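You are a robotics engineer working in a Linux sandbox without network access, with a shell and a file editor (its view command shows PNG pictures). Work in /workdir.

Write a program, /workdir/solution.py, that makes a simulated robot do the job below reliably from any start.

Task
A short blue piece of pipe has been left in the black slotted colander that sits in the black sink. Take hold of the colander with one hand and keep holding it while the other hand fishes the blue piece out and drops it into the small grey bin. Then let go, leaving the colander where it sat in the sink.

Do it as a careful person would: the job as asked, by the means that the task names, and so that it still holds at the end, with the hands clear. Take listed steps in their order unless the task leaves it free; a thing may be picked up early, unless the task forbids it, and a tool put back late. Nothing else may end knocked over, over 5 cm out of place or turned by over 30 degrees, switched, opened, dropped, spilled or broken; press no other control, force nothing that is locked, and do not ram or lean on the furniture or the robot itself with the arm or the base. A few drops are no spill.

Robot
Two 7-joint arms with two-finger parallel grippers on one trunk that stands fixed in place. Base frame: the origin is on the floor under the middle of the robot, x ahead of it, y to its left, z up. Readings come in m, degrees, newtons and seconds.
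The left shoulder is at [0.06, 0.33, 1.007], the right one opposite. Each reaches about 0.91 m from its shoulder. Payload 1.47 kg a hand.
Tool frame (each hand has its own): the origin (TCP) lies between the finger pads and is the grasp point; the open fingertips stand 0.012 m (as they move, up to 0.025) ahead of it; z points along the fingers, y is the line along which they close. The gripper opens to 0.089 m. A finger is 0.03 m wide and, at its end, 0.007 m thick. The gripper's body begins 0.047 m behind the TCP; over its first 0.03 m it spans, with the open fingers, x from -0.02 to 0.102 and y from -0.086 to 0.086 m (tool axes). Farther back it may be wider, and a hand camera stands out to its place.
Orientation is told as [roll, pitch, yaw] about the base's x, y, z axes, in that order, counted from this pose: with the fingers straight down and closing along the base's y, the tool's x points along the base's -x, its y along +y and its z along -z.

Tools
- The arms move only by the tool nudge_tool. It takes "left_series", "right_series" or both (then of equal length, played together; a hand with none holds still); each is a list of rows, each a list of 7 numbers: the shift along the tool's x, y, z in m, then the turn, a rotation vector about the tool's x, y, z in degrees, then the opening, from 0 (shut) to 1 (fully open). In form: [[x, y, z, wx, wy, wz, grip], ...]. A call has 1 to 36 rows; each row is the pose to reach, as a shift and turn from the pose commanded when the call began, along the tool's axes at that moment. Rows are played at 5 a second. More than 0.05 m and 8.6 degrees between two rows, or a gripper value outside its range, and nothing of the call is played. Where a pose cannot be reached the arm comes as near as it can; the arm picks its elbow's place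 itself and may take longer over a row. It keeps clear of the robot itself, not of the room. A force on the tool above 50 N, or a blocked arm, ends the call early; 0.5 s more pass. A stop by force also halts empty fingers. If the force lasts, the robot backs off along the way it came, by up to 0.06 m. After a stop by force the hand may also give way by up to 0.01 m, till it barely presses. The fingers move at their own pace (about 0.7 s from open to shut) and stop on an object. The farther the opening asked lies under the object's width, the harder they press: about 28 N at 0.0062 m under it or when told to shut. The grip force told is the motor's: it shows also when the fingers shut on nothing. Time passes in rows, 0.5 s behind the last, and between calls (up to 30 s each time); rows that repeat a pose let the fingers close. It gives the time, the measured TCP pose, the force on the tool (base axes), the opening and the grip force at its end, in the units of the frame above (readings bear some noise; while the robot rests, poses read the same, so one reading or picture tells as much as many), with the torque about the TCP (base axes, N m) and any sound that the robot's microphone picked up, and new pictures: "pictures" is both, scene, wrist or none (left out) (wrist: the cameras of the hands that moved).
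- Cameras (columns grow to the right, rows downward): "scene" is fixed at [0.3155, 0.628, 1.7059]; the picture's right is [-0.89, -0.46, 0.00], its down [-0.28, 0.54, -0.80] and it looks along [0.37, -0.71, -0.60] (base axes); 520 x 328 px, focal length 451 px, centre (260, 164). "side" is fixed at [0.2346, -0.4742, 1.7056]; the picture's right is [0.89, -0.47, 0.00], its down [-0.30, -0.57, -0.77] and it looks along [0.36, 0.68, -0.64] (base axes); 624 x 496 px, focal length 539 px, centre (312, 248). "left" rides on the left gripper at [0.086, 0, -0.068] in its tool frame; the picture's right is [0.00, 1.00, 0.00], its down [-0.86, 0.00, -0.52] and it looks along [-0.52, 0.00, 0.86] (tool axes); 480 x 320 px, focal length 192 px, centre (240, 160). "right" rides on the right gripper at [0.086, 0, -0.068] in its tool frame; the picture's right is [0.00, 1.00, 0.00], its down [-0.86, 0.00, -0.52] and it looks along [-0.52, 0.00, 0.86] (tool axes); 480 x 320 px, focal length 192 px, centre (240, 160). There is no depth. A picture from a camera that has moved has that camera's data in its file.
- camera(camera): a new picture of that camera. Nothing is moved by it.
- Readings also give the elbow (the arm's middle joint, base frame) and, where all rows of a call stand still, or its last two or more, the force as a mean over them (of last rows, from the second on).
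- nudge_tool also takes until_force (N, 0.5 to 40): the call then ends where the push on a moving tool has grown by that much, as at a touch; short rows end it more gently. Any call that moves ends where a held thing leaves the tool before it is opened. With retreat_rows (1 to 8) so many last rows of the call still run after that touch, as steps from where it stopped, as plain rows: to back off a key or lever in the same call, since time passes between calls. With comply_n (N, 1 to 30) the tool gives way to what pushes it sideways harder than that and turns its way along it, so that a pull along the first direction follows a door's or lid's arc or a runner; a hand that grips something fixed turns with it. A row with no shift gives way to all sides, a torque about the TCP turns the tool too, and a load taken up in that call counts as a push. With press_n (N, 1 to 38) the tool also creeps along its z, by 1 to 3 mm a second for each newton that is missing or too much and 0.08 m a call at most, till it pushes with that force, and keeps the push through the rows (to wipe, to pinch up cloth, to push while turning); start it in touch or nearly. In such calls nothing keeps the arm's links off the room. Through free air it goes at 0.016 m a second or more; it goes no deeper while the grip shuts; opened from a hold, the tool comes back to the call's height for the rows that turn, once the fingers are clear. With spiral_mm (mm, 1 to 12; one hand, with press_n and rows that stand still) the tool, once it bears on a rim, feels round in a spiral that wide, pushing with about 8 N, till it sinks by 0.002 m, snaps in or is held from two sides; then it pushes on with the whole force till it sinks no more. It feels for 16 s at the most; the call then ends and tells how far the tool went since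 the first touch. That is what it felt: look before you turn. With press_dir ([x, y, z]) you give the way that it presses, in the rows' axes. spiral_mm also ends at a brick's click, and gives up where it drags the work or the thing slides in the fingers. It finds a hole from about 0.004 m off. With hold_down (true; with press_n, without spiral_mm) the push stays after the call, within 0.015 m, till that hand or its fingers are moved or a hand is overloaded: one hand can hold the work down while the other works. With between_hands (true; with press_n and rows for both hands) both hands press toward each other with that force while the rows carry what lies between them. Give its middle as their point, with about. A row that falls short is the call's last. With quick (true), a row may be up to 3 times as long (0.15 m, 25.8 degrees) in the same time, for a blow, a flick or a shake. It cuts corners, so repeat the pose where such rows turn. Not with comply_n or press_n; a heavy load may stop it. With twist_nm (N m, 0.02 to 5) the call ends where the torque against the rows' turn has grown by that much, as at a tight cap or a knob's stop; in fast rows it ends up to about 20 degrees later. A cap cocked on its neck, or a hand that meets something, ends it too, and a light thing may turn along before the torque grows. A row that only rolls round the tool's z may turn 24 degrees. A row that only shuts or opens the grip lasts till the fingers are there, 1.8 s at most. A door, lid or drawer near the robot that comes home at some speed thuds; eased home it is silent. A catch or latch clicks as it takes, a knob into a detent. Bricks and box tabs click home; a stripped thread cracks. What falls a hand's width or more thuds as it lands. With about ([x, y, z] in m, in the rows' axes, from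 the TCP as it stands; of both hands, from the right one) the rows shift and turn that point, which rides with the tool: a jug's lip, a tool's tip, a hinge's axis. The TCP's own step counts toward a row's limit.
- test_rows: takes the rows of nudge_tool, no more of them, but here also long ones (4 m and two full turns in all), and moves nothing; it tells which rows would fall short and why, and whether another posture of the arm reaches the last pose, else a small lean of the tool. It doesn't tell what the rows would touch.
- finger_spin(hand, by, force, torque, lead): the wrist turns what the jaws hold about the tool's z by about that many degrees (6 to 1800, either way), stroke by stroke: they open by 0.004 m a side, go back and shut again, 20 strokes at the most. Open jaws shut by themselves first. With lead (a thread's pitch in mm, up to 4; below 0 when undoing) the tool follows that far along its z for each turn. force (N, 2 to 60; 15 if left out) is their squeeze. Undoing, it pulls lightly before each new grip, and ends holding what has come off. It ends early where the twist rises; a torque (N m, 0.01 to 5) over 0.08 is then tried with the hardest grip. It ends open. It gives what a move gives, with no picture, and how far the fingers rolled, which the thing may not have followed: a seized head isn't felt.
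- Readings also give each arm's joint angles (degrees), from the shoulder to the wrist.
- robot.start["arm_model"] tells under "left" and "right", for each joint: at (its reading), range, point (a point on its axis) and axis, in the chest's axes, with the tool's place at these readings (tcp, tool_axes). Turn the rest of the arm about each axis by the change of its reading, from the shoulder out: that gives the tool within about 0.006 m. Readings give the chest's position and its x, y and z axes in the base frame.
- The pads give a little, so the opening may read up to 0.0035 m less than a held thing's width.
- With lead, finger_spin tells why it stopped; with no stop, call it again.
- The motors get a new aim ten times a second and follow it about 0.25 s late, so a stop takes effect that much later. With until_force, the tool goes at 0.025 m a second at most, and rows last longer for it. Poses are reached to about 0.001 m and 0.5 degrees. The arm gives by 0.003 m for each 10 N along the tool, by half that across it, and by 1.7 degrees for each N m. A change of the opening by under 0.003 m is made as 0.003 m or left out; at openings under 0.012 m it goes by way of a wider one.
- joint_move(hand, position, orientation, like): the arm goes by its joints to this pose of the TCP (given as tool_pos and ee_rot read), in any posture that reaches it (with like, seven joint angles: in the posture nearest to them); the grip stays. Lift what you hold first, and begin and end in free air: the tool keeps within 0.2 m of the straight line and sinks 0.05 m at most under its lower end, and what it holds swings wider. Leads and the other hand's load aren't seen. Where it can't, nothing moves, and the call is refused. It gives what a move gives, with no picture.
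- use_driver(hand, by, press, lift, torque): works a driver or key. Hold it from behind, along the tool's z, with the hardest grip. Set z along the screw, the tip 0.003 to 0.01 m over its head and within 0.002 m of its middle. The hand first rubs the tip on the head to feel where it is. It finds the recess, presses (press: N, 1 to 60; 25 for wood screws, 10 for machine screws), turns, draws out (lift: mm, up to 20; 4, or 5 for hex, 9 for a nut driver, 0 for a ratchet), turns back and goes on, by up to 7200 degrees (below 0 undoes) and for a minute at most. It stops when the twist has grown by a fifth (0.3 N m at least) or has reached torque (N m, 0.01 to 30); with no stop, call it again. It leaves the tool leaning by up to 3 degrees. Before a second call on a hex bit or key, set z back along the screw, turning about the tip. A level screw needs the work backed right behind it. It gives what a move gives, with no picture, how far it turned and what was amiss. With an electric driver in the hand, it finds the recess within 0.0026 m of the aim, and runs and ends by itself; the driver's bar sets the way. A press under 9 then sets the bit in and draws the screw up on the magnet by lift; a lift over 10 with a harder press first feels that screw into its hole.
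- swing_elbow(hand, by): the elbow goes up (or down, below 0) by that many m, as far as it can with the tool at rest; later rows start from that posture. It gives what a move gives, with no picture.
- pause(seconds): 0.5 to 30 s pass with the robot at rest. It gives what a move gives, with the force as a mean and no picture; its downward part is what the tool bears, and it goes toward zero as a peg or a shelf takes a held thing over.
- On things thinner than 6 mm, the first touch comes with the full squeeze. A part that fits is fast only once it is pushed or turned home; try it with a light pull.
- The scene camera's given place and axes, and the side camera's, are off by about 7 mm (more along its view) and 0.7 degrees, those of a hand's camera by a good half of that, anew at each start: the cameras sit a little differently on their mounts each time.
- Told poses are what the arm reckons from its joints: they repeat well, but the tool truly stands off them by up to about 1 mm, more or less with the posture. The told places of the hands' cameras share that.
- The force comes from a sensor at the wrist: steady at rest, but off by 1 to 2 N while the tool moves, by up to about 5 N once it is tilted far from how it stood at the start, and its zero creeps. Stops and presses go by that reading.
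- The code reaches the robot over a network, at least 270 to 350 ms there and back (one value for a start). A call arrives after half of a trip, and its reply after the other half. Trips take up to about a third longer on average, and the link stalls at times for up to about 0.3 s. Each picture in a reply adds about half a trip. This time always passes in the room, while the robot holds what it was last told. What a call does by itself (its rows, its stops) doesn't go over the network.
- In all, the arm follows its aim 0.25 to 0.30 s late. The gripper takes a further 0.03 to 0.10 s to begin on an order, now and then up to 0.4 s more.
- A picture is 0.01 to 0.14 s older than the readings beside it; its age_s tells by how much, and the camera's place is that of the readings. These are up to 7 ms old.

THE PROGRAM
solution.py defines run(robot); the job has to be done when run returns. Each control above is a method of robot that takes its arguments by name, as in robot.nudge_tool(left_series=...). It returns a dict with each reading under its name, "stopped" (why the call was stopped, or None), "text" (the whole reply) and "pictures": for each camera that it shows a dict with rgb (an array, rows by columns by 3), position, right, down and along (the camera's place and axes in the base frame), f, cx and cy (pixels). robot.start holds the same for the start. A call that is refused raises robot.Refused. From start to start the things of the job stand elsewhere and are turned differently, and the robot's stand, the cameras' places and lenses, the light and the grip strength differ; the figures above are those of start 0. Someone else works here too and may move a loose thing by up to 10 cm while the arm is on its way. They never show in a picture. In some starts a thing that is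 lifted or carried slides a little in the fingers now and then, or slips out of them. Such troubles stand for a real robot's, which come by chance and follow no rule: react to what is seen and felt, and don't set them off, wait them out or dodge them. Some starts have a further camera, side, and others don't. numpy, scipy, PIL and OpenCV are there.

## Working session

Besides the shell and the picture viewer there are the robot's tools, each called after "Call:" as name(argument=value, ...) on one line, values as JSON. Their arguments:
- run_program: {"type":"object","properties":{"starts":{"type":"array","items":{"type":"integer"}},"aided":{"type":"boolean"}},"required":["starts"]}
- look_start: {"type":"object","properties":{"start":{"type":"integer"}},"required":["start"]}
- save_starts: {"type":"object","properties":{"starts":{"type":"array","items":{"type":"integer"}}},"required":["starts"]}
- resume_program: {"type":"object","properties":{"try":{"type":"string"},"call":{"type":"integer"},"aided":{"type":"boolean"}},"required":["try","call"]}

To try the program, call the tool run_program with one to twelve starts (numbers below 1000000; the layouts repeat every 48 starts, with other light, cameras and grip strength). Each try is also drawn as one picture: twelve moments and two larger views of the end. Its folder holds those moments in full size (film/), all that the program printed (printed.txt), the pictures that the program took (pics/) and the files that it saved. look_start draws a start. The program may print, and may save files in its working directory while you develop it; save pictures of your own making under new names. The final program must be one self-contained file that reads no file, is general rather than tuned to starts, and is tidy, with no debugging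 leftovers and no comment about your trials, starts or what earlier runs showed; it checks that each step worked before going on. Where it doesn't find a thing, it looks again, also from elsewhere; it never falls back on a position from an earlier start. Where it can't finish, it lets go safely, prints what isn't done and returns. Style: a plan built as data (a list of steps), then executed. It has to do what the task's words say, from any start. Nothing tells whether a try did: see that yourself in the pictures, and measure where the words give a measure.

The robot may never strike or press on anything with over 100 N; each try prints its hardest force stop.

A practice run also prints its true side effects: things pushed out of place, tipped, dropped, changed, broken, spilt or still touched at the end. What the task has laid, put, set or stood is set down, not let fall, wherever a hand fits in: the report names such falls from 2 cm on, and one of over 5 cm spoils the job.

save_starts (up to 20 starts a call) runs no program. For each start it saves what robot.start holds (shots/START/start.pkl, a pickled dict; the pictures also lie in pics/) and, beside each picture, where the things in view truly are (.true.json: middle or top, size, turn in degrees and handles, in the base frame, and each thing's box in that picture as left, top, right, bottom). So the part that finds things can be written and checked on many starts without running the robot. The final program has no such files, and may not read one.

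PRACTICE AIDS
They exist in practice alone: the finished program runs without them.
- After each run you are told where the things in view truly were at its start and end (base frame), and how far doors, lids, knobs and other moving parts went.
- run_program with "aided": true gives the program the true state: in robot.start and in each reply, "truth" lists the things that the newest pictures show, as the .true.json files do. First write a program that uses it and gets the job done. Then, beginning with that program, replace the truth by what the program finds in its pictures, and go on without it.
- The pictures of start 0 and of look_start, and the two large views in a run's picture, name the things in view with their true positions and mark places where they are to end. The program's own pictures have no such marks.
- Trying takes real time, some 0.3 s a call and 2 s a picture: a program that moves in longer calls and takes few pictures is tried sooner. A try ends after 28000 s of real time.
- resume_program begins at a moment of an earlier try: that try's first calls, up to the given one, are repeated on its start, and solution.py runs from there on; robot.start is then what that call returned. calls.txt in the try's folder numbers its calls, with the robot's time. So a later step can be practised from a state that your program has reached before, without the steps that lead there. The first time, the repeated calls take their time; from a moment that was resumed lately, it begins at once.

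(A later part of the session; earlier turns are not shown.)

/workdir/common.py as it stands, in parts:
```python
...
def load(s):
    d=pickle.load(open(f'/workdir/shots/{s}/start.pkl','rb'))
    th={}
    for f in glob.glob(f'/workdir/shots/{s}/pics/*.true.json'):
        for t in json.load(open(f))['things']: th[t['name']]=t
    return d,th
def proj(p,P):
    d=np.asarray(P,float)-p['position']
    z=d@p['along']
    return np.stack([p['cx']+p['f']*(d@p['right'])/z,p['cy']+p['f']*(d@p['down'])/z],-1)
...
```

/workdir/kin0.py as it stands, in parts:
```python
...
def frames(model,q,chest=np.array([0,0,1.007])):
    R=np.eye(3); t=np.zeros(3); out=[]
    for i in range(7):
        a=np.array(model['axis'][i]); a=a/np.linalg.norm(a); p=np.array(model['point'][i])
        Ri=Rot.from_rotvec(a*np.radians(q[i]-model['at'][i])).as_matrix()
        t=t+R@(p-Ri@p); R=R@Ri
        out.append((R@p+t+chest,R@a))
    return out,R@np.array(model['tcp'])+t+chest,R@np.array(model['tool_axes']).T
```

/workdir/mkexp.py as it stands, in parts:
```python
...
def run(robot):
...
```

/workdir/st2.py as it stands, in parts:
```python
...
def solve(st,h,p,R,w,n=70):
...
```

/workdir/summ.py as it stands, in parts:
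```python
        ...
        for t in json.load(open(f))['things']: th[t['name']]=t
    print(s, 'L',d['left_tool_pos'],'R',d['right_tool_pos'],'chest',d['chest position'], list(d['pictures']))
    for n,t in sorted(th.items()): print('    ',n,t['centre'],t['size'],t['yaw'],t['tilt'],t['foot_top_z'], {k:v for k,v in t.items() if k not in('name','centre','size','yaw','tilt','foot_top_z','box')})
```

```bash
cd /workdir; mkdir -p src; cat > src/p1.py <<'E'
"""Hold the colander with one hand while the other moves the blue pipe into the grey bin.

The file has five parts: geometry, a model of the arms, vision, the choice of grasps and
paths, and the job itself, which is a list of steps (PLAN) that run() works through.
Lengths are in metres and poses are 4 x 4 matrices in the robot's base frame.
"""
import itertools
from dataclasses import dataclass

import cv2
import numpy as np
from scipy.optimize import minimize
from scipy.spatial.transform import Rotation

# ------------------------------------------------------------------------------ geometry

X, Y, Z = np.eye(3)
FINGERS_DOWN = np.diag([-1.0, 1.0, -1.0])


def turn(axis, degrees):
    """Rotation matrices about one axis, one for each angle."""
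    vectors = np.multiply.outer(np.radians(degrees), axis)
    return from_rotvec(vectors)


def from_rotvec(vectors):
    flat = Rotation.from_rotvec(np.reshape(vectors, (-1, 3))).as_matrix()
    return flat.reshape(np.shape(vectors) + (3,))


def to_rotvec(rotations):
    flat = Rotation.from_matrix(np.reshape(rotations, (-1, 3, 3))).as_rotvec()
    return flat.reshape(np.shape(rotations)[:-1])


def pose(position, rotation):
    position = np.asarray(position, float)
    out = np.zeros(np.broadcast_shapes(position.shape[:-1], rotation.shape[:-2]) + (4, 4))
    out[..., :3, :3], out[..., :3, 3], out[..., 3, 3] = rotation, position, 1.0
    return out


def flat_pose(x, y, yaw):
    return pose([x, y, 0.0], turn(Z, yaw))


def yaw_of(frame):
    return np.degrees(np.arctan2(frame[1, 0], frame[0, 0]))


def shifted(frames, shift):
    return pose(frames[..., :3, 3] + shift, frames[..., :3, :3])


def place(frames, points):
    """Points given in the frames' own axes, told in the base frame."""
    return np.asarray(points) @ frames[..., :3, :3].swapaxes(-1, -2) + frames[..., None, :3, 3]


def local(frame, points):
    """Points of the base frame, told in one frame's own axes."""
    return (points - frame[:3, 3]) @ frame[:3, :3]


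def between(first, last, shares):
    """Poses on the straight way from first to last; the shares make a new axis."""
    shares = np.asarray(shares)[:, None]
    shift = (last[..., :3, 3] - first[..., :3, 3])[..., None, :]
    spin = to_rotvec(last[..., :3, :3] @ first[..., :3, :3].swapaxes(-1, -2))[..., None, :]
    return pose(first[..., None, :3, 3] + shares * shift,
                from_rotvec(shares * spin) @ first[..., None, :3, :3])


def gap(first, last):
    """Distance (m) and angle (degrees) between two poses."""
    spin = to_rotvec(first[:3, :3].T @ last[:3, :3])
    return np.linalg.norm(last[:3, 3] - first[:3, 3]), np.degrees(np.linalg.norm(spin))


def grid(*values):
    """Every combination of the values, as one array for each argument."""
    return np.array(list(itertools.product(*values)), float).T


@dataclass(frozen=True)
class Outline:
    """A level rectangle with round corners, centred on its thing's frame."""
    half_x: float
    half_y: float
    corner: float
    z: float

    def outside(self, points):
        """Signed level distance from the outline."""
        dx = np.abs(points[..., 0]) - (self.half_x - self.corner)
        dy = np.abs(points[..., 1]) - (self.half_y - self.corner)
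        beyond = np.hypot(np.maximum(dx, 0), np.maximum(dy, 0))
        return beyond + np.minimum(np.maximum(dx, dy), 0) - self.corner

    def samples(self, step):
        """Points along the straight sides, and the sides' directions there."""
        points, tangents = [], []
        for along, across, length, offset in ((X, Y, self.half_x, self.half_y),
                                              (Y, X, self.half_y, self.half_x)):
            span = length - self.corner
            for side, s in itertools.product((-1, 1), np.linspace(-span, span, int(2 * span / step))):
                points.append(s * along + side * offset * across + self.z * Z)
                tangents.append(along)
        return np.array(points), np.array(tangents)

    def corners(self, *heights):
        return grid((-self.half_x, self.half_x), (-self.half_y, self.half_y), heights).T


def prism(level, z, bottom, top):
    """Signed distance from an upright prism, given the level distance from its section."""
    upright = np.maximum(z - top, bottom - z)
    beyond = np.hypot(np.maximum(level, 0), np.maximum(upright, 0))
    return beyond + np.minimum(np.maximum(level, upright), 0)


# Measures of the workplace and the things in it. Where they stand is found in the pictures.
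# The sink's frame has x along its length and y toward its front, where the robot stands.
BENCH_TOP = 0.900
BENCH = Outline(0.36, 0.33, 0.0, BENCH_TOP)
SINK_FLANGE = Outline(0.262, 0.190, 0.012, 1.140)
SINK_BODY = Outline(0.235, 0.172, 0.030, 1.140)
SINK_MOUTH = Outline(0.215, 0.150, 0.030, 1.140)
SINK_FLOOR = 1.061
AISLE = (-0.42, 0.85)
COLANDER_RIM = Outline(0.1283, 0.0983, 0.020, 1.183)
COLANDER_FLOOR = 1.065
BIN_RIM = Outline(0.054, 0.064, 0.008, 0.950)
BIN_FLOOR = 0.903
WALL = 0.004
PIPE_LENGTH, PIPE_RADIUS = 0.046, 0.0105

# ---------------------------------------------------------------------------------- arms

FULL_OPENING = 0.089
FULL_REACH = 0.649
WRIST_BEHIND_TCP, WRIST_OFFSET = 0.247, 0.076
CAMERA_AT = np.array([0.086, 0.0, -0.068])
CAMERA_LEAN = 31.0

# Balls that cover the right arm when all its joints read 0: link, x, y, z from the shoulder,
# radius. The left arm is its mirror image.
LINK_BALLS = np.array([
    (0, 0, 0, -0.2, 0.05), (0, 0, 0, -0.1, 0.055), (0, 0, 0, 0, 0.058),
    (1, 0, 0.08, 0, 0.05), (1, 0, 0.08, 0.1, 0.05), (1, 0, 0, 0.1, 0.048),
    (1, 0, 0, 0.16, 0.046), (1, 0, 0, 0.21, 0.046),
    (2, 0.03, 0, 0.26, 0.048), (2, 0.053, 0.03, 0.293, 0.048), (2, 0.053, -0.02, 0.293, 0.048),
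    (3, 0.053, -0.07, 0.293, 0.045), (3, 0.015, -0.07, 0.335, 0.043),
    (3, -0.025, -0.06, 0.38, 0.046), (3, -0.025, 0, 0.39, 0.045), (3, -0.025, 0, 0.44, 0.044),
    (4, -0.025, -0.005, 0.49, 0.043), (4, -0.025, -0.035, 0.54, 0.04),
    (4, -0.025, -0.058, 0.585, 0.038), (4, -0.025, -0.06, 0.636, 0.04),
    (5, -0.025, 0.025, 0.636, 0.043), (5, -0.025, -0.01, 0.636, 0.043),
    (5, -0.065, 0, 0.64, 0.043)])
BELOW_WRIST = LINK_BALLS[:, 0] < 5

# Balls of the hand in the tool frame: x, y, z, radius.
PALM_BALLS = np.array([
    (0, 0, -0.07, 0.023), (0, -0.032, -0.07, 0.023), (0, 0.032, -0.07, 0.023),
    (0, -0.022, -0.1, 0.031), (0, 0.022, -0.1, 0.031), (0, -0.008, -0.13, 0.037),
    (0, 0.008, -0.13, 0.037), (0, 0, -0.165, 0.039), (0, -0.047, -0.165, 0.012),
    (0, 0.047, -0.165, 0.012), (0, 0, -0.2, 0.04), (0, 0, -0.247, 0.044),
    (-0.042, 0, -0.102, 0.018), (-0.053, -0.01, -0.088, 0.006), (-0.053, 0.01, -0.088, 0.006),
    (-0.053, -0.01, -0.116, 0.006), (-0.053, 0.01, -0.116, 0.006)])
CAMERA_BALLS = np.array([(0.06, 0, -0.1, 0.008), (0.089, 0, -0.078, 0.019)])


def link_angle(width):
    """How far the fingers' links stand out from the tool's z at this opening."""
    return np.arcsin((width / 2 - 0.009) / 0.055)


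def tip_ahead(width):
    """How far the fingertips stand ahead of the TCP at this opening."""
    return 0.055 * np.cos(link_angle(width)) - 0.030


def finger_balls(width, side):
    pad, tip, knuckle = width / 2, tip_ahead(width), link_angle(width) + np.radians(30)
    balls = [(edge * (0.015 - r), pad + r, tip - back, r) for edge in (-1, 1)
             for r, back in ((0.0035, 0.0035), (0.0045, 0.018), (0.007, 0.036))]
    balls += [(0, pad + 0.018, tip - 0.054, 0.014),
              (0, 0.035 + 0.046 * np.sin(knuckle), 0.046 * np.cos(knuckle) - 0.091, 0.009)]
    return np.array(balls) * (1, side, 1, 1)


def hand_balls(width):
    return np.vstack([finger_balls(width, -1), finger_balls(width, 1), PALM_BALLS, CAMERA_BALLS])


def spacing(centres, radii, other_centres, other_radii):
    """The narrowest gap between two sets of balls (the first may come in a batch)."""
    a, b = centres.astype(np.float32), other_centres.astype(np.float32)
    squares = (a * a).sum(-1)[..., None] - 2 * a @ b.swapaxes(-1, -2) + (b * b).sum(-1)[..., None, :]
    gaps = np.sqrt(np.maximum(squares, 0)) - np.add.outer(radii, other_radii).astype(np.float32)
    return gaps.min((-1, -2))


class Arm:
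    """Kinematics and latest readings of one arm."""

    def __init__(self, side, start):
        model = start["arm_model"][side]
        chest = pose(start["chest position"], np.array(start["chest axes"]).T)
        self.side = side
        self.points = place(chest, model["point"])
        self.axes = np.array(model["axis"]) @ chest[:3, :3].T
        self.axes /= np.linalg.norm(self.axes, axis=1, keepdims=True)
        self.shoulder = self.points[0]
        self.at, self.range = np.radians(model["at"]), np.radians(model["range"])
        self.tool_at = chest @ pose(model["tcp"], np.array(model["tool_axes"]).T)
        self.twists = np.zeros((7, 4, 4))
        self.twists[:, :3, :3] = np.cross(np.eye(3), self.axes[:, None])
        self.twists[:, :3, 3] = np.cross(self.points, self.axes)
        self.links = LINK_BALLS[:, 0].astype(int)
        upright = self.shoulder + LINK_BALLS[:, 1:4] * (1, -1 if side == "left" else 1, 1)
        back = np.linalg.inv(self.frames(np.zeros(7)))[self.links]
        self.link_centres = place(back, upright[:, None])
        self.opening = FULL_OPENING
        self.read(start)

    def read(self, reply):
        rotation = Rotation.from_euler("xyz", reply[f"{self.side}_ee_rot"], degrees=True)
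        self.tool = pose(reply[f"{self.side}_tool_pos"], rotation.as_matrix() @ FINGERS_DOWN)
        self.joints = np.radians(reply[f"{self.side}_joint angles"])
        self.width = reply[f"{self.side}_gripper_width"]
        self.squeeze = reply[f"{self.side}_grasp_force"]

    def frames(self, joints):
        """How each link has moved from where the model was told."""
        angles = (joints - self.at)[..., None, None]
        moves = (np.eye(4) + np.sin(angles) * self.twists
                 + (1 - np.cos(angles)) * (self.twists @ self.twists))
        for i in range(1, 7):
            moves[..., i, :, :] = moves[..., i - 1, :, :] @ moves[..., i, :, :]
        return moves

    def balls(self, joints, hand):
        """Centres and radii of the balls of the whole arm, links first."""
        frames = self.frames(joints)
        links = place(frames[..., self.links, :, :], self.link_centres)[..., 0, :]
        rest = place(frames[..., -1, :, :] @ self.tool_at, hand[:, :3])
        return np.concatenate([links, rest], -2), np.r_[LINK_BALLS[:, 4], hand[:, 3]]

    def spare_reach(self, tools):
        """How much nearer the wrist is to the shoulder than the stretched arm would put it."""
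        axis = tools[..., :3, 2]
        wrist = tools[..., :3, 3] - WRIST_BEHIND_TCP * axis - self.shoulder
        along = (wrist * axis).sum(-1)
        across = np.linalg.norm(wrist - along[..., None] * axis, axis=-1)
        return FULL_REACH - np.hypot(along, across - WRIST_OFFSET)

    def follow(self, paths):
        """The joints with which the arm would follow each path, moving them least, and
        by how much it would miss each pose."""
        joints, found, misses = np.tile(self.joints, (len(paths), 1)), [], []
        for aim in paths.swapaxes(0, 1):
            for _ in range(3):
                frames = self.frames(joints)
                tool = frames[:, -1] @ self.tool_at
                spin = to_rotvec(aim[:, :3, :3] @ tool[:, :3, :3].swapaxes(1, 2))
                error = np.hstack([aim[:, :3, 3] - tool[:, :3, 3], 0.2 * spin])
                axes = (frames[..., :3, :3] @ self.axes[..., None])[..., 0]
                levers = tool[:, None, :3, 3] - place(frames, self.points[:, None])[..., 0, :]
                rates = np.concatenate([np.cross(axes, levers), 0.2 * axes], -1)
                normal = rates.swapaxes(1, 2) @ rates + 2e-5 * np.eye(6)
                step = (rates @ np.linalg.solve(normal, error[..., None]))[..., 0]
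                joints = joints + np.clip(step, -0.4, 0.4)
            found.append(joints)
            misses.append(np.linalg.norm(error, axis=1))
        return np.stack(found, 1), np.stack(misses, 1)

    def spare_angle(self, joints):
        """Degrees left to the nearest joint stop, or to the stretched elbow."""
        stops = np.minimum(joints - self.range[:, 0], self.range[:, 1] - joints).min(-1)
        return np.minimum(np.degrees(stops), np.degrees(joints[..., 3]) - 30)


E
cat > src/p2.py <<'E'
# -------------------------------------------------------------------------------- vision

BALL_SPOKES = grid(*[(-1, 1)] * 3).T * 0.75
FIXED_CAMERA_WEIGHT = 0.6

# Edges of an open finger that the hand's own camera sees, in the tool frame.
FINGER_EDGES = np.array([
    [(-0.0147, 0.0444, 0.008), (-0.0147, 0.0444, -0.024)],
    [(0.0146, 0.0444, 0.007), (0.0146, 0.0444, -0.024)],
    [(-0.012, 0.0444, 0.010), (0.012, 0.0444, 0.010)],
    [(-0.012, 0.0444, -0.0266), (0.012, 0.0444, -0.0266)],
    [(0.016, 0.0512, 0.009), (0.016, 0.0514, -0.007)],
    [(0.016, 0.0521, -0.008), (0.016, 0.0521, -0.028)],
    [(0.016, 0.0464, 0.007), (0.016, 0.0464, -0.027)],
    [(0.016, 0.046, 0.0094), (0.016, 0.051, 0.0094)]])
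FINGER_SCREW, SCREW_RADIUS = np.array([0.013, 0.0555, -0.0339]), 0.0045


class View:
    """One picture with its camera, and maps of its edges and colours."""

    def __init__(self, picture, weight=1.0):
        self.position = np.array(picture["position"], float)
        self.axes = np.array([picture["right"], picture["down"], picture["along"]], float)
        self.focal, self.middle = picture["f"], np.array([picture["cx"], picture["cy"]]) - 0.5
        self.weight = weight
        colours = cv2.GaussianBlur(np.log(picture["rgb"].astype(np.float32) + 12), (0, 0), 0.8)
        self.light = colours.mean(2)
        self.warmth = colours[..., 0] - colours[..., 2]
        self.blue = colours[..., 2] - colours[..., :2].mean(2)
        self.wood_warmth = np.percentile(self.warmth, 85)
        self.seen = np.ones(self.light.shape, np.float32)
        slope = cv2.Sobel(colours, -1, 1, 0) + 1j * cv2.Sobel(colours, -1, 0, 1)
        squared = (slope ** 2).sum(2)
        tensor = np.dstack([squared.real, squared.imag, (np.abs(slope) ** 2).sum(2)])
        tensor = cv2.GaussianBlur(tensor.astype(np.float32), (0, 0), 0.8)
        grain = 6 * np.median(tensor[..., 2])
        self.edges = tensor[..., :2] / (tensor[..., 2:] + grain)

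    def project(self, points):
        """Pixels of the points; those behind the camera fall outside the picture."""
        seen = (points - self.position) @ self.axes.T
        pixels = self.middle + self.focal * seen[..., :2] / np.maximum(seen[..., 2:], 0.01)
        return np.where(seen[..., 2:] > 0.01, pixels, -1e4)

    def ray(self, pixel):
        way = np.r_[(np.asarray(pixel) - self.middle) / self.focal, 1.0] @ self.axes
        return way / np.linalg.norm(way)

    def silhouette(self, points):
        """A mask of the convex body that the points span."""
        mask = np.zeros(self.light.shape, np.uint8)
        pixels = self.project(points)
        pixels = pixels[np.abs(pixels).max(1) < 5e3]
        if len(pixels) > 2:
            hull = cv2.convexHull(np.round(pixels * 16).astype(np.int32))
            cv2.fillConvexPoly(mask, hull, 1, cv2.LINE_8, 4)
        return mask > 0

    def hide(self, centres, radii):
        """Leaves out the part of the picture that these balls, taken as one body, cover."""
        points = centres[:, None] + radii[:, None, None] * BALL_SPOKES
        self.seen[self.silhouette(points.reshape(-1, 3))] = 0

    def sample(self, image, points):
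        """Values of a map at points that come as rows and columns; 0 out of the picture."""
        pixels = self.project(points).astype(np.float32)
        return cv2.remap(image, pixels[..., 0], pixels[..., 1], cv2.INTER_LINEAR)

    def edge_fit(self, points, tangents):
        """Up to 1 where an edge runs along the tangent, down to -1 where one runs across."""
        step = (self.project(points + 0.001 * tangents) - self.project(points)) @ (1, 1j)
        edges = self.sample(self.edges, points) @ (1, 1j)
        return -(edges * np.conj(step) ** 2).real / (np.abs(step) ** 2 + 1e-9)

    def wood(self):
        return np.clip((self.warmth / self.wood_warmth - 0.35) / 0.3, 0, 1).astype(np.float32)


def mount_error(picture, tool):
    """How far a hand's camera sits off its told place (tool axes), seen from the open fingers."""
    shares = np.linspace(0, 1, 12)[:, None, None]
    spans = FINGER_EDGES[:, 1] - FINGER_EDGES[:, 0]
    spokes = turn(X, np.arange(0, 360, 10)) @ Y
    points = np.vstack([*(FINGER_EDGES[:, 0] + shares * spans), FINGER_SCREW + SCREW_RADIUS * spokes])
    tangents = np.vstack([np.tile(spans / np.linalg.norm(spans, axis=1)[:, None], (12, 1)),
                          np.cross(X, spokes)])
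    points, tangents = (np.vstack([a, a * (1, -1, 1)]) for a in (points, tangents))
    view, best = View(picture), np.zeros(3)
    for span, count in ((0.012, 21), (0.0012, 7)):
        errors = best + grid(*[np.linspace(-span, span, count)] * 3).T
        fit = view.edge_fit(place(tool, points - errors[:, None]), tangents @ tool[:3, :3].T)
        best = errors[fit.mean(1).argmax()]
    return best


@dataclass(frozen=True)
class Look:
    """How an open, rectangular thing appears: edges at its top, and rings (from and to a level
    distance from the first edge) with what wood, darkness and brightness count for there."""
    edges: tuple
    rings: tuple


SINK_LOOK = Look((SINK_FLANGE, SINK_MOUTH), ((-0.08, -0.01, -1.5, 0, 0), (0.01, 0.04, 0.7, 0, 0)))
COLANDER_LOOK = Look((COLANDER_RIM,), ((-0.02, -0.006, -1, 0, -1),))
BIN_LOOK = Look((BIN_RIM,), ((-0.05, -0.006, -1.5, -1, 0), (0.008, 0.025, 0.5, 0, 0)))


def top_view(views, points, blocker):
    """Edges, wood, darkness and brightness that the views show on a level grid, and how well
    each cell is seen."""
    maps, cover = np.zeros(points.shape[:2] + (5,), np.float32), 0
    for view in views:
        seen = view.seen if blocker is None else view.seen * ~view.silhouette(blocker)
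        seen = view.weight * view.sample(seen, points)
        wood = view.wood()
        light = view.light - np.percentile(view.light, 85)
        dark, bright = np.clip((-0.9 - light) / 0.4, 0, 1), np.clip((light + 0.6) / 0.4, 0, 1)
        tones = view.sample(np.dstack([wood, dark, bright]).astype(np.float32), points)
        edges = view.sample(view.edges, points) @ (1, 1j)
        normal = np.exp(0.5j * np.angle(edges))
        pixels = view.project(points) @ (1, 1j)
        level = sum(unit * (np.gradient(pixels, axis=axis) * np.conj(normal)).real
                    for unit, axis in ((1, 1), (1j, 0)))
        edges = -np.abs(edges) * np.exp(2j * np.angle(level))
        maps += seen[..., None] * np.dstack([edges.real, edges.imag, tones])
        cover = cover + seen
    return maps / (cover[..., None] + 0.5)


def search(views, look, frame, half_x, half_y, yaws, cell, blocker=None):
    """The likeliest pose of a thing within a rectangle round a frame, and its score."""
    top = look.edges[0]
    pad = int((np.hypot(top.half_x, top.half_y) + 0.04) / cell)

    def level_grid(columns, rows):
        x, y = np.meshgrid(np.arange(-columns, columns + 1), np.arange(-rows, rows + 1))
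        return np.dstack([x * cell, y * cell, np.full(x.shape, top.z)])

    area = level_grid(int(half_x / cell) + pad, int(half_y / cell) + pad)
    maps, patch = top_view(views, place(frame, area), blocker), level_grid(pad, pad)
    best = (-np.inf, None)
    for yaw in yaws:
        own = patch @ turn(Z, yaw)
        template = np.zeros(patch.shape[:2] + (5,), np.float32)
        line = sum(np.exp(-(edge.outside(own) / cell) ** 2) for edge in look.edges)
        lengthwise = np.abs(own[..., 1]) - top.half_y > np.abs(own[..., 0]) - top.half_x
        line = np.where(lengthwise, line, -line) / line.sum() * np.exp(2j * np.radians(yaw))
        template[..., 0], template[..., 1] = line.real, line.imag
        for start, end, *worth in look.rings:
            ring = (start < top.outside(own)) & (top.outside(own) < end)
            template[ring, 2:] = np.array(worth) / ring.sum()
        scores = sum(cv2.matchTemplate(maps[..., i], template[..., i], cv2.TM_CCORR) for i in range(5))
        row, column = np.unravel_index(scores.argmax(), scores.shape)
        if scores[row, column] > best[0]:
            best = (scores[row, column], frame @ flat_pose(*area[row + pad, column + pad, :2], yaw))
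    return best[1], best[0]


def refine(views, look, frame, blocker=None):
    """The nearby pose whose edges fit the views best, and the share of them that was seen."""
    points, tangents = (np.vstack(a) for a in zip(*(edge.samples(0.004) for edge in look.edges)))
    seen = [view.weight * view.sample(view.seen if blocker is None else view.seen * ~view.silhouette(blocker),
                                      place(frame, points)[None])[0] for view in views]

    def moved(step):
        return frame @ flat_pose(step[0] * 0.002, step[1] * 0.002, step[2])

    def misfit(step):
        trial = moved(step)
        return -sum((view.edge_fit(place(trial, points)[None], tangents @ trial[:3, :3].T) * share).sum()
                    for view, share in zip(views, seen)) / (np.sum(seen) + 1)

    start = min(grid(*[(-2, -1, 0, 1, 2)] * 3).T, key=misfit)
    result = minimize(misfit, start, method="Nelder-Mead",
                      options={"initial_simplex": start + 0.5 * np.eye(4, 3), "xatol": 0.05})
    return moved(result.x), -result.fun, np.mean(np.max(seen, 0) > 0.3)


E
cat > tv.py <<'E'
import sys,time
exec(open('src/p1.py').read()+open('src/p2.py').read())
from common import load
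from PIL import Image
np.set_printoptions(precision=3,suppress=True,linewidth=170)
def mkviews(d,arms,mount):
    V={}
    for c,p in d['pictures'].items():
        v=View(p,1.0 if c in arms else FIXED_CAMERA_WEIGHT)
        if c in arms: v.position+=arms[c].tool[:3,:3]@mount[c]
        for a in arms.values():
            for b in(finger_balls(a.width,-1),finger_balls(a.width,1),PALM_BALLS[:10]): v.hide(place(a.tool,b[:,:3]),b[:,3]+.002)
            cs,rs=a.balls(a.joints,PALM_BALLS[10:12])
            for i in range(len(cs)-1): v.hide(cs[i:i+2],rs[i:i+2])
        V[c]=v
    return V
def err(F,t,mod=180):
    return np.r_[(F[:2,3]-t['centre'][:2])*1000,(yaw_of(F)-t['yaw']+mod/2)%mod-mod/2]
if __name__=='__main__':
    T=np.load('T.npy'); E=[]; A=0;B=0;C=0
    for s in range(48):
        d,th=load(s); arms={h:Arm(h,d) for h in('left','right')}
        mount={h:mount_error(d['pictures'][h],arms[h].tool) for h in arms}
        E+=[mount['left']-T[2*s],mount['right']-T[2*s+1]]
        V=mkviews(d,arms,mount); hv=[V['left'],V['right']]
        c=th['sink colander']; Fc=flat_pose(*c['centre'][:2],c['yaw']); Fs=Fc@flat_pose(.06,-.02,0); b=th['parts bin']; Fb=flat_pose(*b['centre'][:2],b['yaw'])
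        def G(hx,hy,z,res):
            x,y=np.meshgrid(np.arange(-hx,hx,res),np.arange(-hy,hy,res)); return np.dstack([x,y,x*0+z])
        def tv(F,g):
            out=0
            for v in hv: out=out+np.hypot(*v.sample(v.edges,place(F,g)).transpose(2,0,1))*v.sample(v.seen,place(F,g))
            return out
        A=A+tv(Fs,G(.3,.25,1.14,.001)); B=B+tv(Fc,G(.15,.125,1.183,.0005)); C=C+tv(Fb,G(.1,.1,.95,.0004))
    E=np.array(E)*1000; print(E.mean(0),E.std(0),np.abs(E).max(0))
    Image.fromarray(np.hstack([(a/a.max()*255).astype(np.uint8)[:500] for a in(A,B,C)])).save('view/a.png')
    def peaks(p,c0,res):
        from scipy.signal import find_peaks
        i,_=find_peaks(p,prominence=p.max()*.08); return (i*res-c0).round(4)
    print('sink u',peaks(A[300:390].mean(0),.3,.001),'v',peaks(A[:,150:450].mean(1),.25,.001))
    print('col u',peaks(B[250:400].mean(0),.15,.0005),'v',peaks(B[:,100:500].mean(1),.125,.0005))
    print('bin u',peaks(C[150:350].mean(0),.1,.0004),'v',peaks(C[:,150:350].mean(1),.1,.0004))
E
time python3 tv.py
```

```text
[ 0.367 -0.108  0.017] [0.186 0.157 0.237] [0.789 0.491 0.575]
sink u [-0.261 -0.214 -0.064 -0.007  0.076  0.138  0.215  0.262] v [-0.187  0.036  0.165  0.19 ]
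col u [-0.124  0.073  0.126] v [-0.092  0.1  ]
bin u [-0.054  0.053] v [-0.064  0.063]
real	0m47.565s
user	0m41.101s
sys	0m7.549s
```

View /workdir/view/a.png

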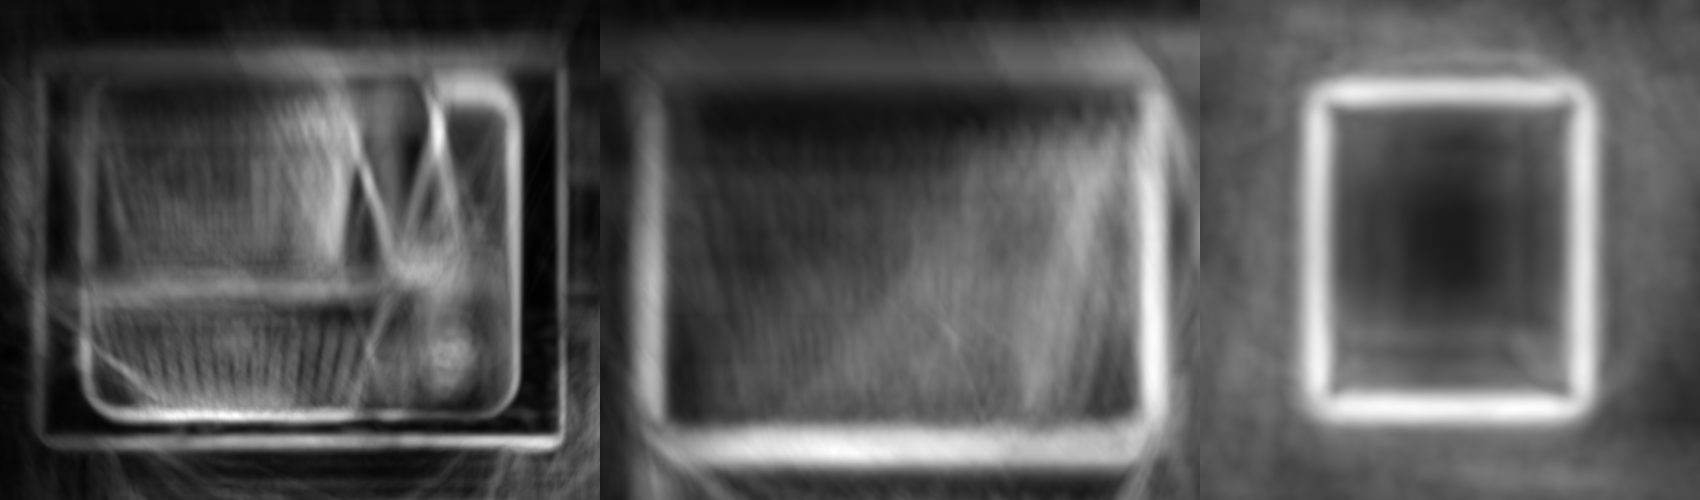

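```bash
cd /workdir && ls && wc -l src/*.py && cat src/p1.py
```

```text
T.npy
cal.py
carve.py
common.py
emu.py
kin0.py
mkexp.py
mont.py
ov.py
pics
runs
shots
solution.py
src
st.py
st2.py
start0
summ.py
tv.py
view
  283 src/p1.py
  180 src/p2.py
  463 total
"""Hold the colander with one hand while the other moves the blue pipe into the grey bin.

The file has five parts: geometry, a model of the arms, vision, the choice of grasps and
paths, and the job itself, which is a list of steps (PLAN) that run() works through.
Lengths are in metres and poses are 4 x 4 matrices in the robot's base frame.
"""
import itertools
from dataclasses import dataclass

import cv2
import numpy as np
from scipy.optimize import minimize
from scipy.spatial.transform import Rotation

# ------------------------------------------------------------------------------ geometry

X, Y, Z = np.eye(3)
FINGERS_DOWN = np.diag([-1.0, 1.0, -1.0])


def turn(axis, degrees):
    """Rotation matrices about one axis, one for each angle."""
    vectors = np.multiply.outer(np.radians(degrees), axis)
    return from_rotvec(vectors)


def from_rotvec(vectors):
    flat = Rotation.from_rotvec(np.reshape(vectors, (-1, 3))).as_matrix()
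    return flat.reshape(np.shape(vectors) + (3,))


def to_rotvec(rotations):
    flat = Rotation.from_matrix(np.reshape(rotations, (-1, 3, 3))).as_rotvec()
    return flat.reshape(np.shape(rotations)[:-1])


def pose(position, rotation):
    position = np.asarray(position, float)
    out = np.zeros(np.broadcast_shapes(position.shape[:-1], rotation.shape[:-2]) + (4, 4))
    out[..., :3, :3], out[..., :3, 3], out[..., 3, 3] = rotation, position, 1.0
    return out


def flat_pose(x, y, yaw):
    return pose([x, y, 0.0], turn(Z, yaw))


def yaw_of(frame):
    return np.degrees(np.arctan2(frame[1, 0], frame[0, 0]))


def shifted(frames, shift):
    return pose(frames[..., :3, 3] + shift, frames[..., :3, :3])


def place(frames, points):
    """Points given in the frames' own axes, told in the base frame."""
    return np.asarray(points) @ frames[..., :3, :3].swapaxes(-1, -2) + frames[..., None, :3, 3]


def local(frame, points):
    """Points of the base frame, told in one frame's own axes."""
    return (points - frame[:3, 3]) @ frame[:3, :3]


def between(first, last, shares):
    """Poses on the straight way from first to last; the shares make a new axis."""
    shares = np.asarray(shares)[:, None]
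    shift = (last[..., :3, 3] - first[..., :3, 3])[..., None, :]
    spin = to_rotvec(last[..., :3, :3] @ first[..., :3, :3].swapaxes(-1, -2))[..., None, :]
    return pose(first[..., None, :3, 3] + shares * shift,
                from_rotvec(shares * spin) @ first[..., None, :3, :3])


def gap(first, last):
    """Distance (m) and angle (degrees) between two poses."""
    spin = to_rotvec(first[:3, :3].T @ last[:3, :3])
    return np.linalg.norm(last[:3, 3] - first[:3, 3]), np.degrees(np.linalg.norm(spin))


def grid(*values):
    """Every combination of the values, as one array for each argument."""
    return np.array(list(itertools.product(*values)), float).T


@dataclass(frozen=True)
class Outline:
    """A level rectangle with round corners, centred on its thing's frame."""
    half_x: float
    half_y: float
    corner: float
    z: float

    def outside(self, points):
        """Signed level distance from the outline."""
        dx = np.abs(points[..., 0]) - (self.half_x - self.corner)
        dy = np.abs(points[..., 1]) - (self.half_y - self.corner)
        beyond = np.hypot(np.maximum(dx, 0), np.maximum(dy, 0))
        return beyond + np.minimum(np.maximum(dx, dy), 0) - self.corner

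    def samples(self, step):
        """Points along the straight sides, and the sides' directions there."""
        points, tangents = [], []
        for along, across, length, offset in ((X, Y, self.half_x, self.half_y),
                                              (Y, X, self.half_y, self.half_x)):
            span = length - self.corner
            for side, s in itertools.product((-1, 1), np.linspace(-span, span, int(2 * span / step))):
                points.append(s * along + side * offset * across + self.z * Z)
                tangents.append(along)
        return np.array(points), np.array(tangents)

    def corners(self, *heights):
        return grid((-self.half_x, self.half_x), (-self.half_y, self.half_y), heights).T


def prism(level, z, bottom, top):
    """Signed distance from an upright prism, given the level distance from its section."""
    upright = np.maximum(z - top, bottom - z)
    beyond = np.hypot(np.maximum(level, 0), np.maximum(upright, 0))
    return beyond + np.minimum(np.maximum(level, upright), 0)


# Measures of the workplace and the things in it. Where they stand is found in the pictures.
# The sink's frame has x along its length and y toward its front, where the robot stands.
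BENCH_TOP = 0.900
BENCH = Outline(0.36, 0.33, 0.0, BENCH_TOP)
SINK_FLANGE = Outline(0.262, 0.190, 0.012, 1.140)
SINK_BODY = Outline(0.235, 0.172, 0.030, 1.140)
SINK_MOUTH = Outline(0.215, 0.150, 0.030, 1.140)
SINK_FLOOR = 1.061
AISLE = (-0.42, 0.85)
COLANDER_RIM = Outline(0.1283, 0.0983, 0.020, 1.183)
COLANDER_FLOOR = 1.065
BIN_RIM = Outline(0.054, 0.064, 0.008, 0.950)
BIN_FLOOR = 0.903
WALL = 0.004
PIPE_LENGTH, PIPE_RADIUS = 0.046, 0.0105

# ---------------------------------------------------------------------------------- arms

FULL_OPENING = 0.089
FULL_REACH = 0.649
WRIST_BEHIND_TCP, WRIST_OFFSET = 0.247, 0.076
CAMERA_AT = np.array([0.086, 0.0, -0.068])
CAMERA_LEAN = 31.0

# Balls that cover the right arm when all its joints read 0: link, x, y, z from the shoulder,
# radius. The left arm is its mirror image.
LINK_BALLS = np.array([
    (0, 0, 0, -0.2, 0.05), (0, 0, 0, -0.1, 0.055), (0, 0, 0, 0, 0.058),
    (1, 0, 0.08, 0, 0.05), (1, 0, 0.08, 0.1, 0.05), (1, 0, 0, 0.1, 0.048),
    (1, 0, 0, 0.16, 0.046), (1, 0, 0, 0.21, 0.046),
    (2, 0.03, 0, 0.26, 0.048), (2, 0.053, 0.03, 0.293, 0.048), (2, 0.053, -0.02, 0.293, 0.048),
    (3, 0.053, -0.07, 0.293, 0.045), (3, 0.015, -0.07, 0.335, 0.043),
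    (3, -0.025, -0.06, 0.38, 0.046), (3, -0.025, 0, 0.39, 0.045), (3, -0.025, 0, 0.44, 0.044),
    (4, -0.025, -0.005, 0.49, 0.043), (4, -0.025, -0.035, 0.54, 0.04),
    (4, -0.025, -0.058, 0.585, 0.038), (4, -0.025, -0.06, 0.636, 0.04),
    (5, -0.025, 0.025, 0.636, 0.043), (5, -0.025, -0.01, 0.636, 0.043),
    (5, -0.065, 0, 0.64, 0.043)])
BELOW_WRIST = LINK_BALLS[:, 0] < 5

# Balls of the hand in the tool frame: x, y, z, radius.
PALM_BALLS = np.array([
    (0, 0, -0.07, 0.023), (0, -0.032, -0.07, 0.023), (0, 0.032, -0.07, 0.023),
    (0, -0.022, -0.1, 0.031), (0, 0.022, -0.1, 0.031), (0, -0.008, -0.13, 0.037),
    (0, 0.008, -0.13, 0.037), (0, 0, -0.165, 0.039), (0, -0.047, -0.165, 0.012),
    (0, 0.047, -0.165, 0.012), (0, 0, -0.2, 0.04), (0, 0, -0.247, 0.044),
    (-0.042, 0, -0.102, 0.018), (-0.053, -0.01, -0.088, 0.006), (-0.053, 0.01, -0.088, 0.006),
    (-0.053, -0.01, -0.116, 0.006), (-0.053, 0.01, -0.116, 0.006)])
CAMERA_BALLS = np.array([(0.06, 0, -0.1, 0.008), (0.089, 0, -0.078, 0.019)])


def link_angle(width):
    """How far the fingers' links stand out from the tool's z at this opening."""
    return np.arcsin((width / 2 - 0.009) / 0.055)


def tip_ahead(width):
    """How far the fingertips stand ahead of the TCP at this opening."""
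    return 0.055 * np.cos(link_angle(width)) - 0.030


def finger_balls(width, side):
    pad, tip, knuckle = width / 2, tip_ahead(width), link_angle(width) + np.radians(30)
    balls = [(edge * (0.015 - r), pad + r, tip - back, r) for edge in (-1, 1)
             for r, back in ((0.0035, 0.0035), (0.0045, 0.018), (0.007, 0.036))]
    balls += [(0, pad + 0.018, tip - 0.054, 0.014),
              (0, 0.035 + 0.046 * np.sin(knuckle), 0.046 * np.cos(knuckle) - 0.091, 0.009)]
    return np.array(balls) * (1, side, 1, 1)


def hand_balls(width):
    return np.vstack([finger_balls(width, -1), finger_balls(width, 1), PALM_BALLS, CAMERA_BALLS])


def spacing(centres, radii, other_centres, other_radii):
    """The narrowest gap between two sets of balls (the first may come in a batch)."""
    a, b = centres.astype(np.float32), other_centres.astype(np.float32)
    squares = (a * a).sum(-1)[..., None] - 2 * a @ b.swapaxes(-1, -2) + (b * b).sum(-1)[..., None, :]
    gaps = np.sqrt(np.maximum(squares, 0)) - np.add.outer(radii, other_radii).astype(np.float32)
    return gaps.min((-1, -2))


class Arm:
    """Kinematics and latest readings of one arm."""

    def __init__(self, side, start):
        model = start["arm_model"][side]
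        chest = pose(start["chest position"], np.array(start["chest axes"]).T)
        self.side = side
        self.points = place(chest, model["point"])
        self.axes = np.array(model["axis"]) @ chest[:3, :3].T
        self.axes /= np.linalg.norm(self.axes, axis=1, keepdims=True)
        self.shoulder = self.points[0]
        self.at, self.range = np.radians(model["at"]), np.radians(model["range"])
        self.tool_at = chest @ pose(model["tcp"], np.array(model["tool_axes"]).T)
        self.twists = np.zeros((7, 4, 4))
        self.twists[:, :3, :3] = np.cross(np.eye(3), self.axes[:, None])
        self.twists[:, :3, 3] = np.cross(self.points, self.axes)
        self.links = LINK_BALLS[:, 0].astype(int)
        upright = self.shoulder + LINK_BALLS[:, 1:4] * (1, -1 if side == "left" else 1, 1)
        back = np.linalg.inv(self.frames(np.zeros(7)))[self.links]
        self.link_centres = place(back, upright[:, None])
        self.opening = FULL_OPENING
        self.read(start)

    def read(self, reply):
        rotation = Rotation.from_euler("xyz", reply[f"{self.side}_ee_rot"], degrees=True)
        self.tool = pose(reply[f"{self.side}_tool_pos"], rotation.as_matrix() @ FINGERS_DOWN)
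        self.joints = np.radians(reply[f"{self.side}_joint angles"])
        self.width = reply[f"{self.side}_gripper_width"]
        self.squeeze = reply[f"{self.side}_grasp_force"]

    def frames(self, joints):
        """How each link has moved from where the model was told."""
        angles = (joints - self.at)[..., None, None]
        moves = (np.eye(4) + np.sin(angles) * self.twists
                 + (1 - np.cos(angles)) * (self.twists @ self.twists))
        for i in range(1, 7):
            moves[..., i, :, :] = moves[..., i - 1, :, :] @ moves[..., i, :, :]
        return moves

    def balls(self, joints, hand):
        """Centres and radii of the balls of the whole arm, links first."""
        frames = self.frames(joints)
        links = place(frames[..., self.links, :, :], self.link_centres)[..., 0, :]
        rest = place(frames[..., -1, :, :] @ self.tool_at, hand[:, :3])
        return np.concatenate([links, rest], -2), np.r_[LINK_BALLS[:, 4], hand[:, 3]]

    def spare_reach(self, tools):
        """How much nearer the wrist is to the shoulder than the stretched arm would put it."""
        axis = tools[..., :3, 2]
        wrist = tools[..., :3, 3] - WRIST_BEHIND_TCP * axis - self.shoulder
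        along = (wrist * axis).sum(-1)
        across = np.linalg.norm(wrist - along[..., None] * axis, axis=-1)
        return FULL_REACH - np.hypot(along, across - WRIST_OFFSET)

    def follow(self, paths):
        """The joints with which the arm would follow each path, moving them least, and
        by how much it would miss each pose."""
        joints, found, misses = np.tile(self.joints, (len(paths), 1)), [], []
        for aim in paths.swapaxes(0, 1):
            for _ in range(3):
                frames = self.frames(joints)
                tool = frames[:, -1] @ self.tool_at
                spin = to_rotvec(aim[:, :3, :3] @ tool[:, :3, :3].swapaxes(1, 2))
                error = np.hstack([aim[:, :3, 3] - tool[:, :3, 3], 0.2 * spin])
                axes = (frames[..., :3, :3] @ self.axes[..., None])[..., 0]
                levers = tool[:, None, :3, 3] - place(frames, self.points[:, None])[..., 0, :]
                rates = np.concatenate([np.cross(axes, levers), 0.2 * axes], -1)
                normal = rates.swapaxes(1, 2) @ rates + 2e-5 * np.eye(6)
                step = (rates @ np.linalg.solve(normal, error[..., None]))[..., 0]
                joints = joints + np.clip(step, -0.4, 0.4)
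            found.append(joints)
            misses.append(np.linalg.norm(error, axis=1))
        return np.stack(found, 1), np.stack(misses, 1)

    def spare_angle(self, joints):
        """Degrees left to the nearest joint stop, or to the stretched elbow."""
        stops = np.minimum(joints - self.range[:, 0], self.range[:, 1] - joints).min(-1)
        return np.minimum(np.degrees(stops), np.degrees(joints[..., 3]) - 30)
```

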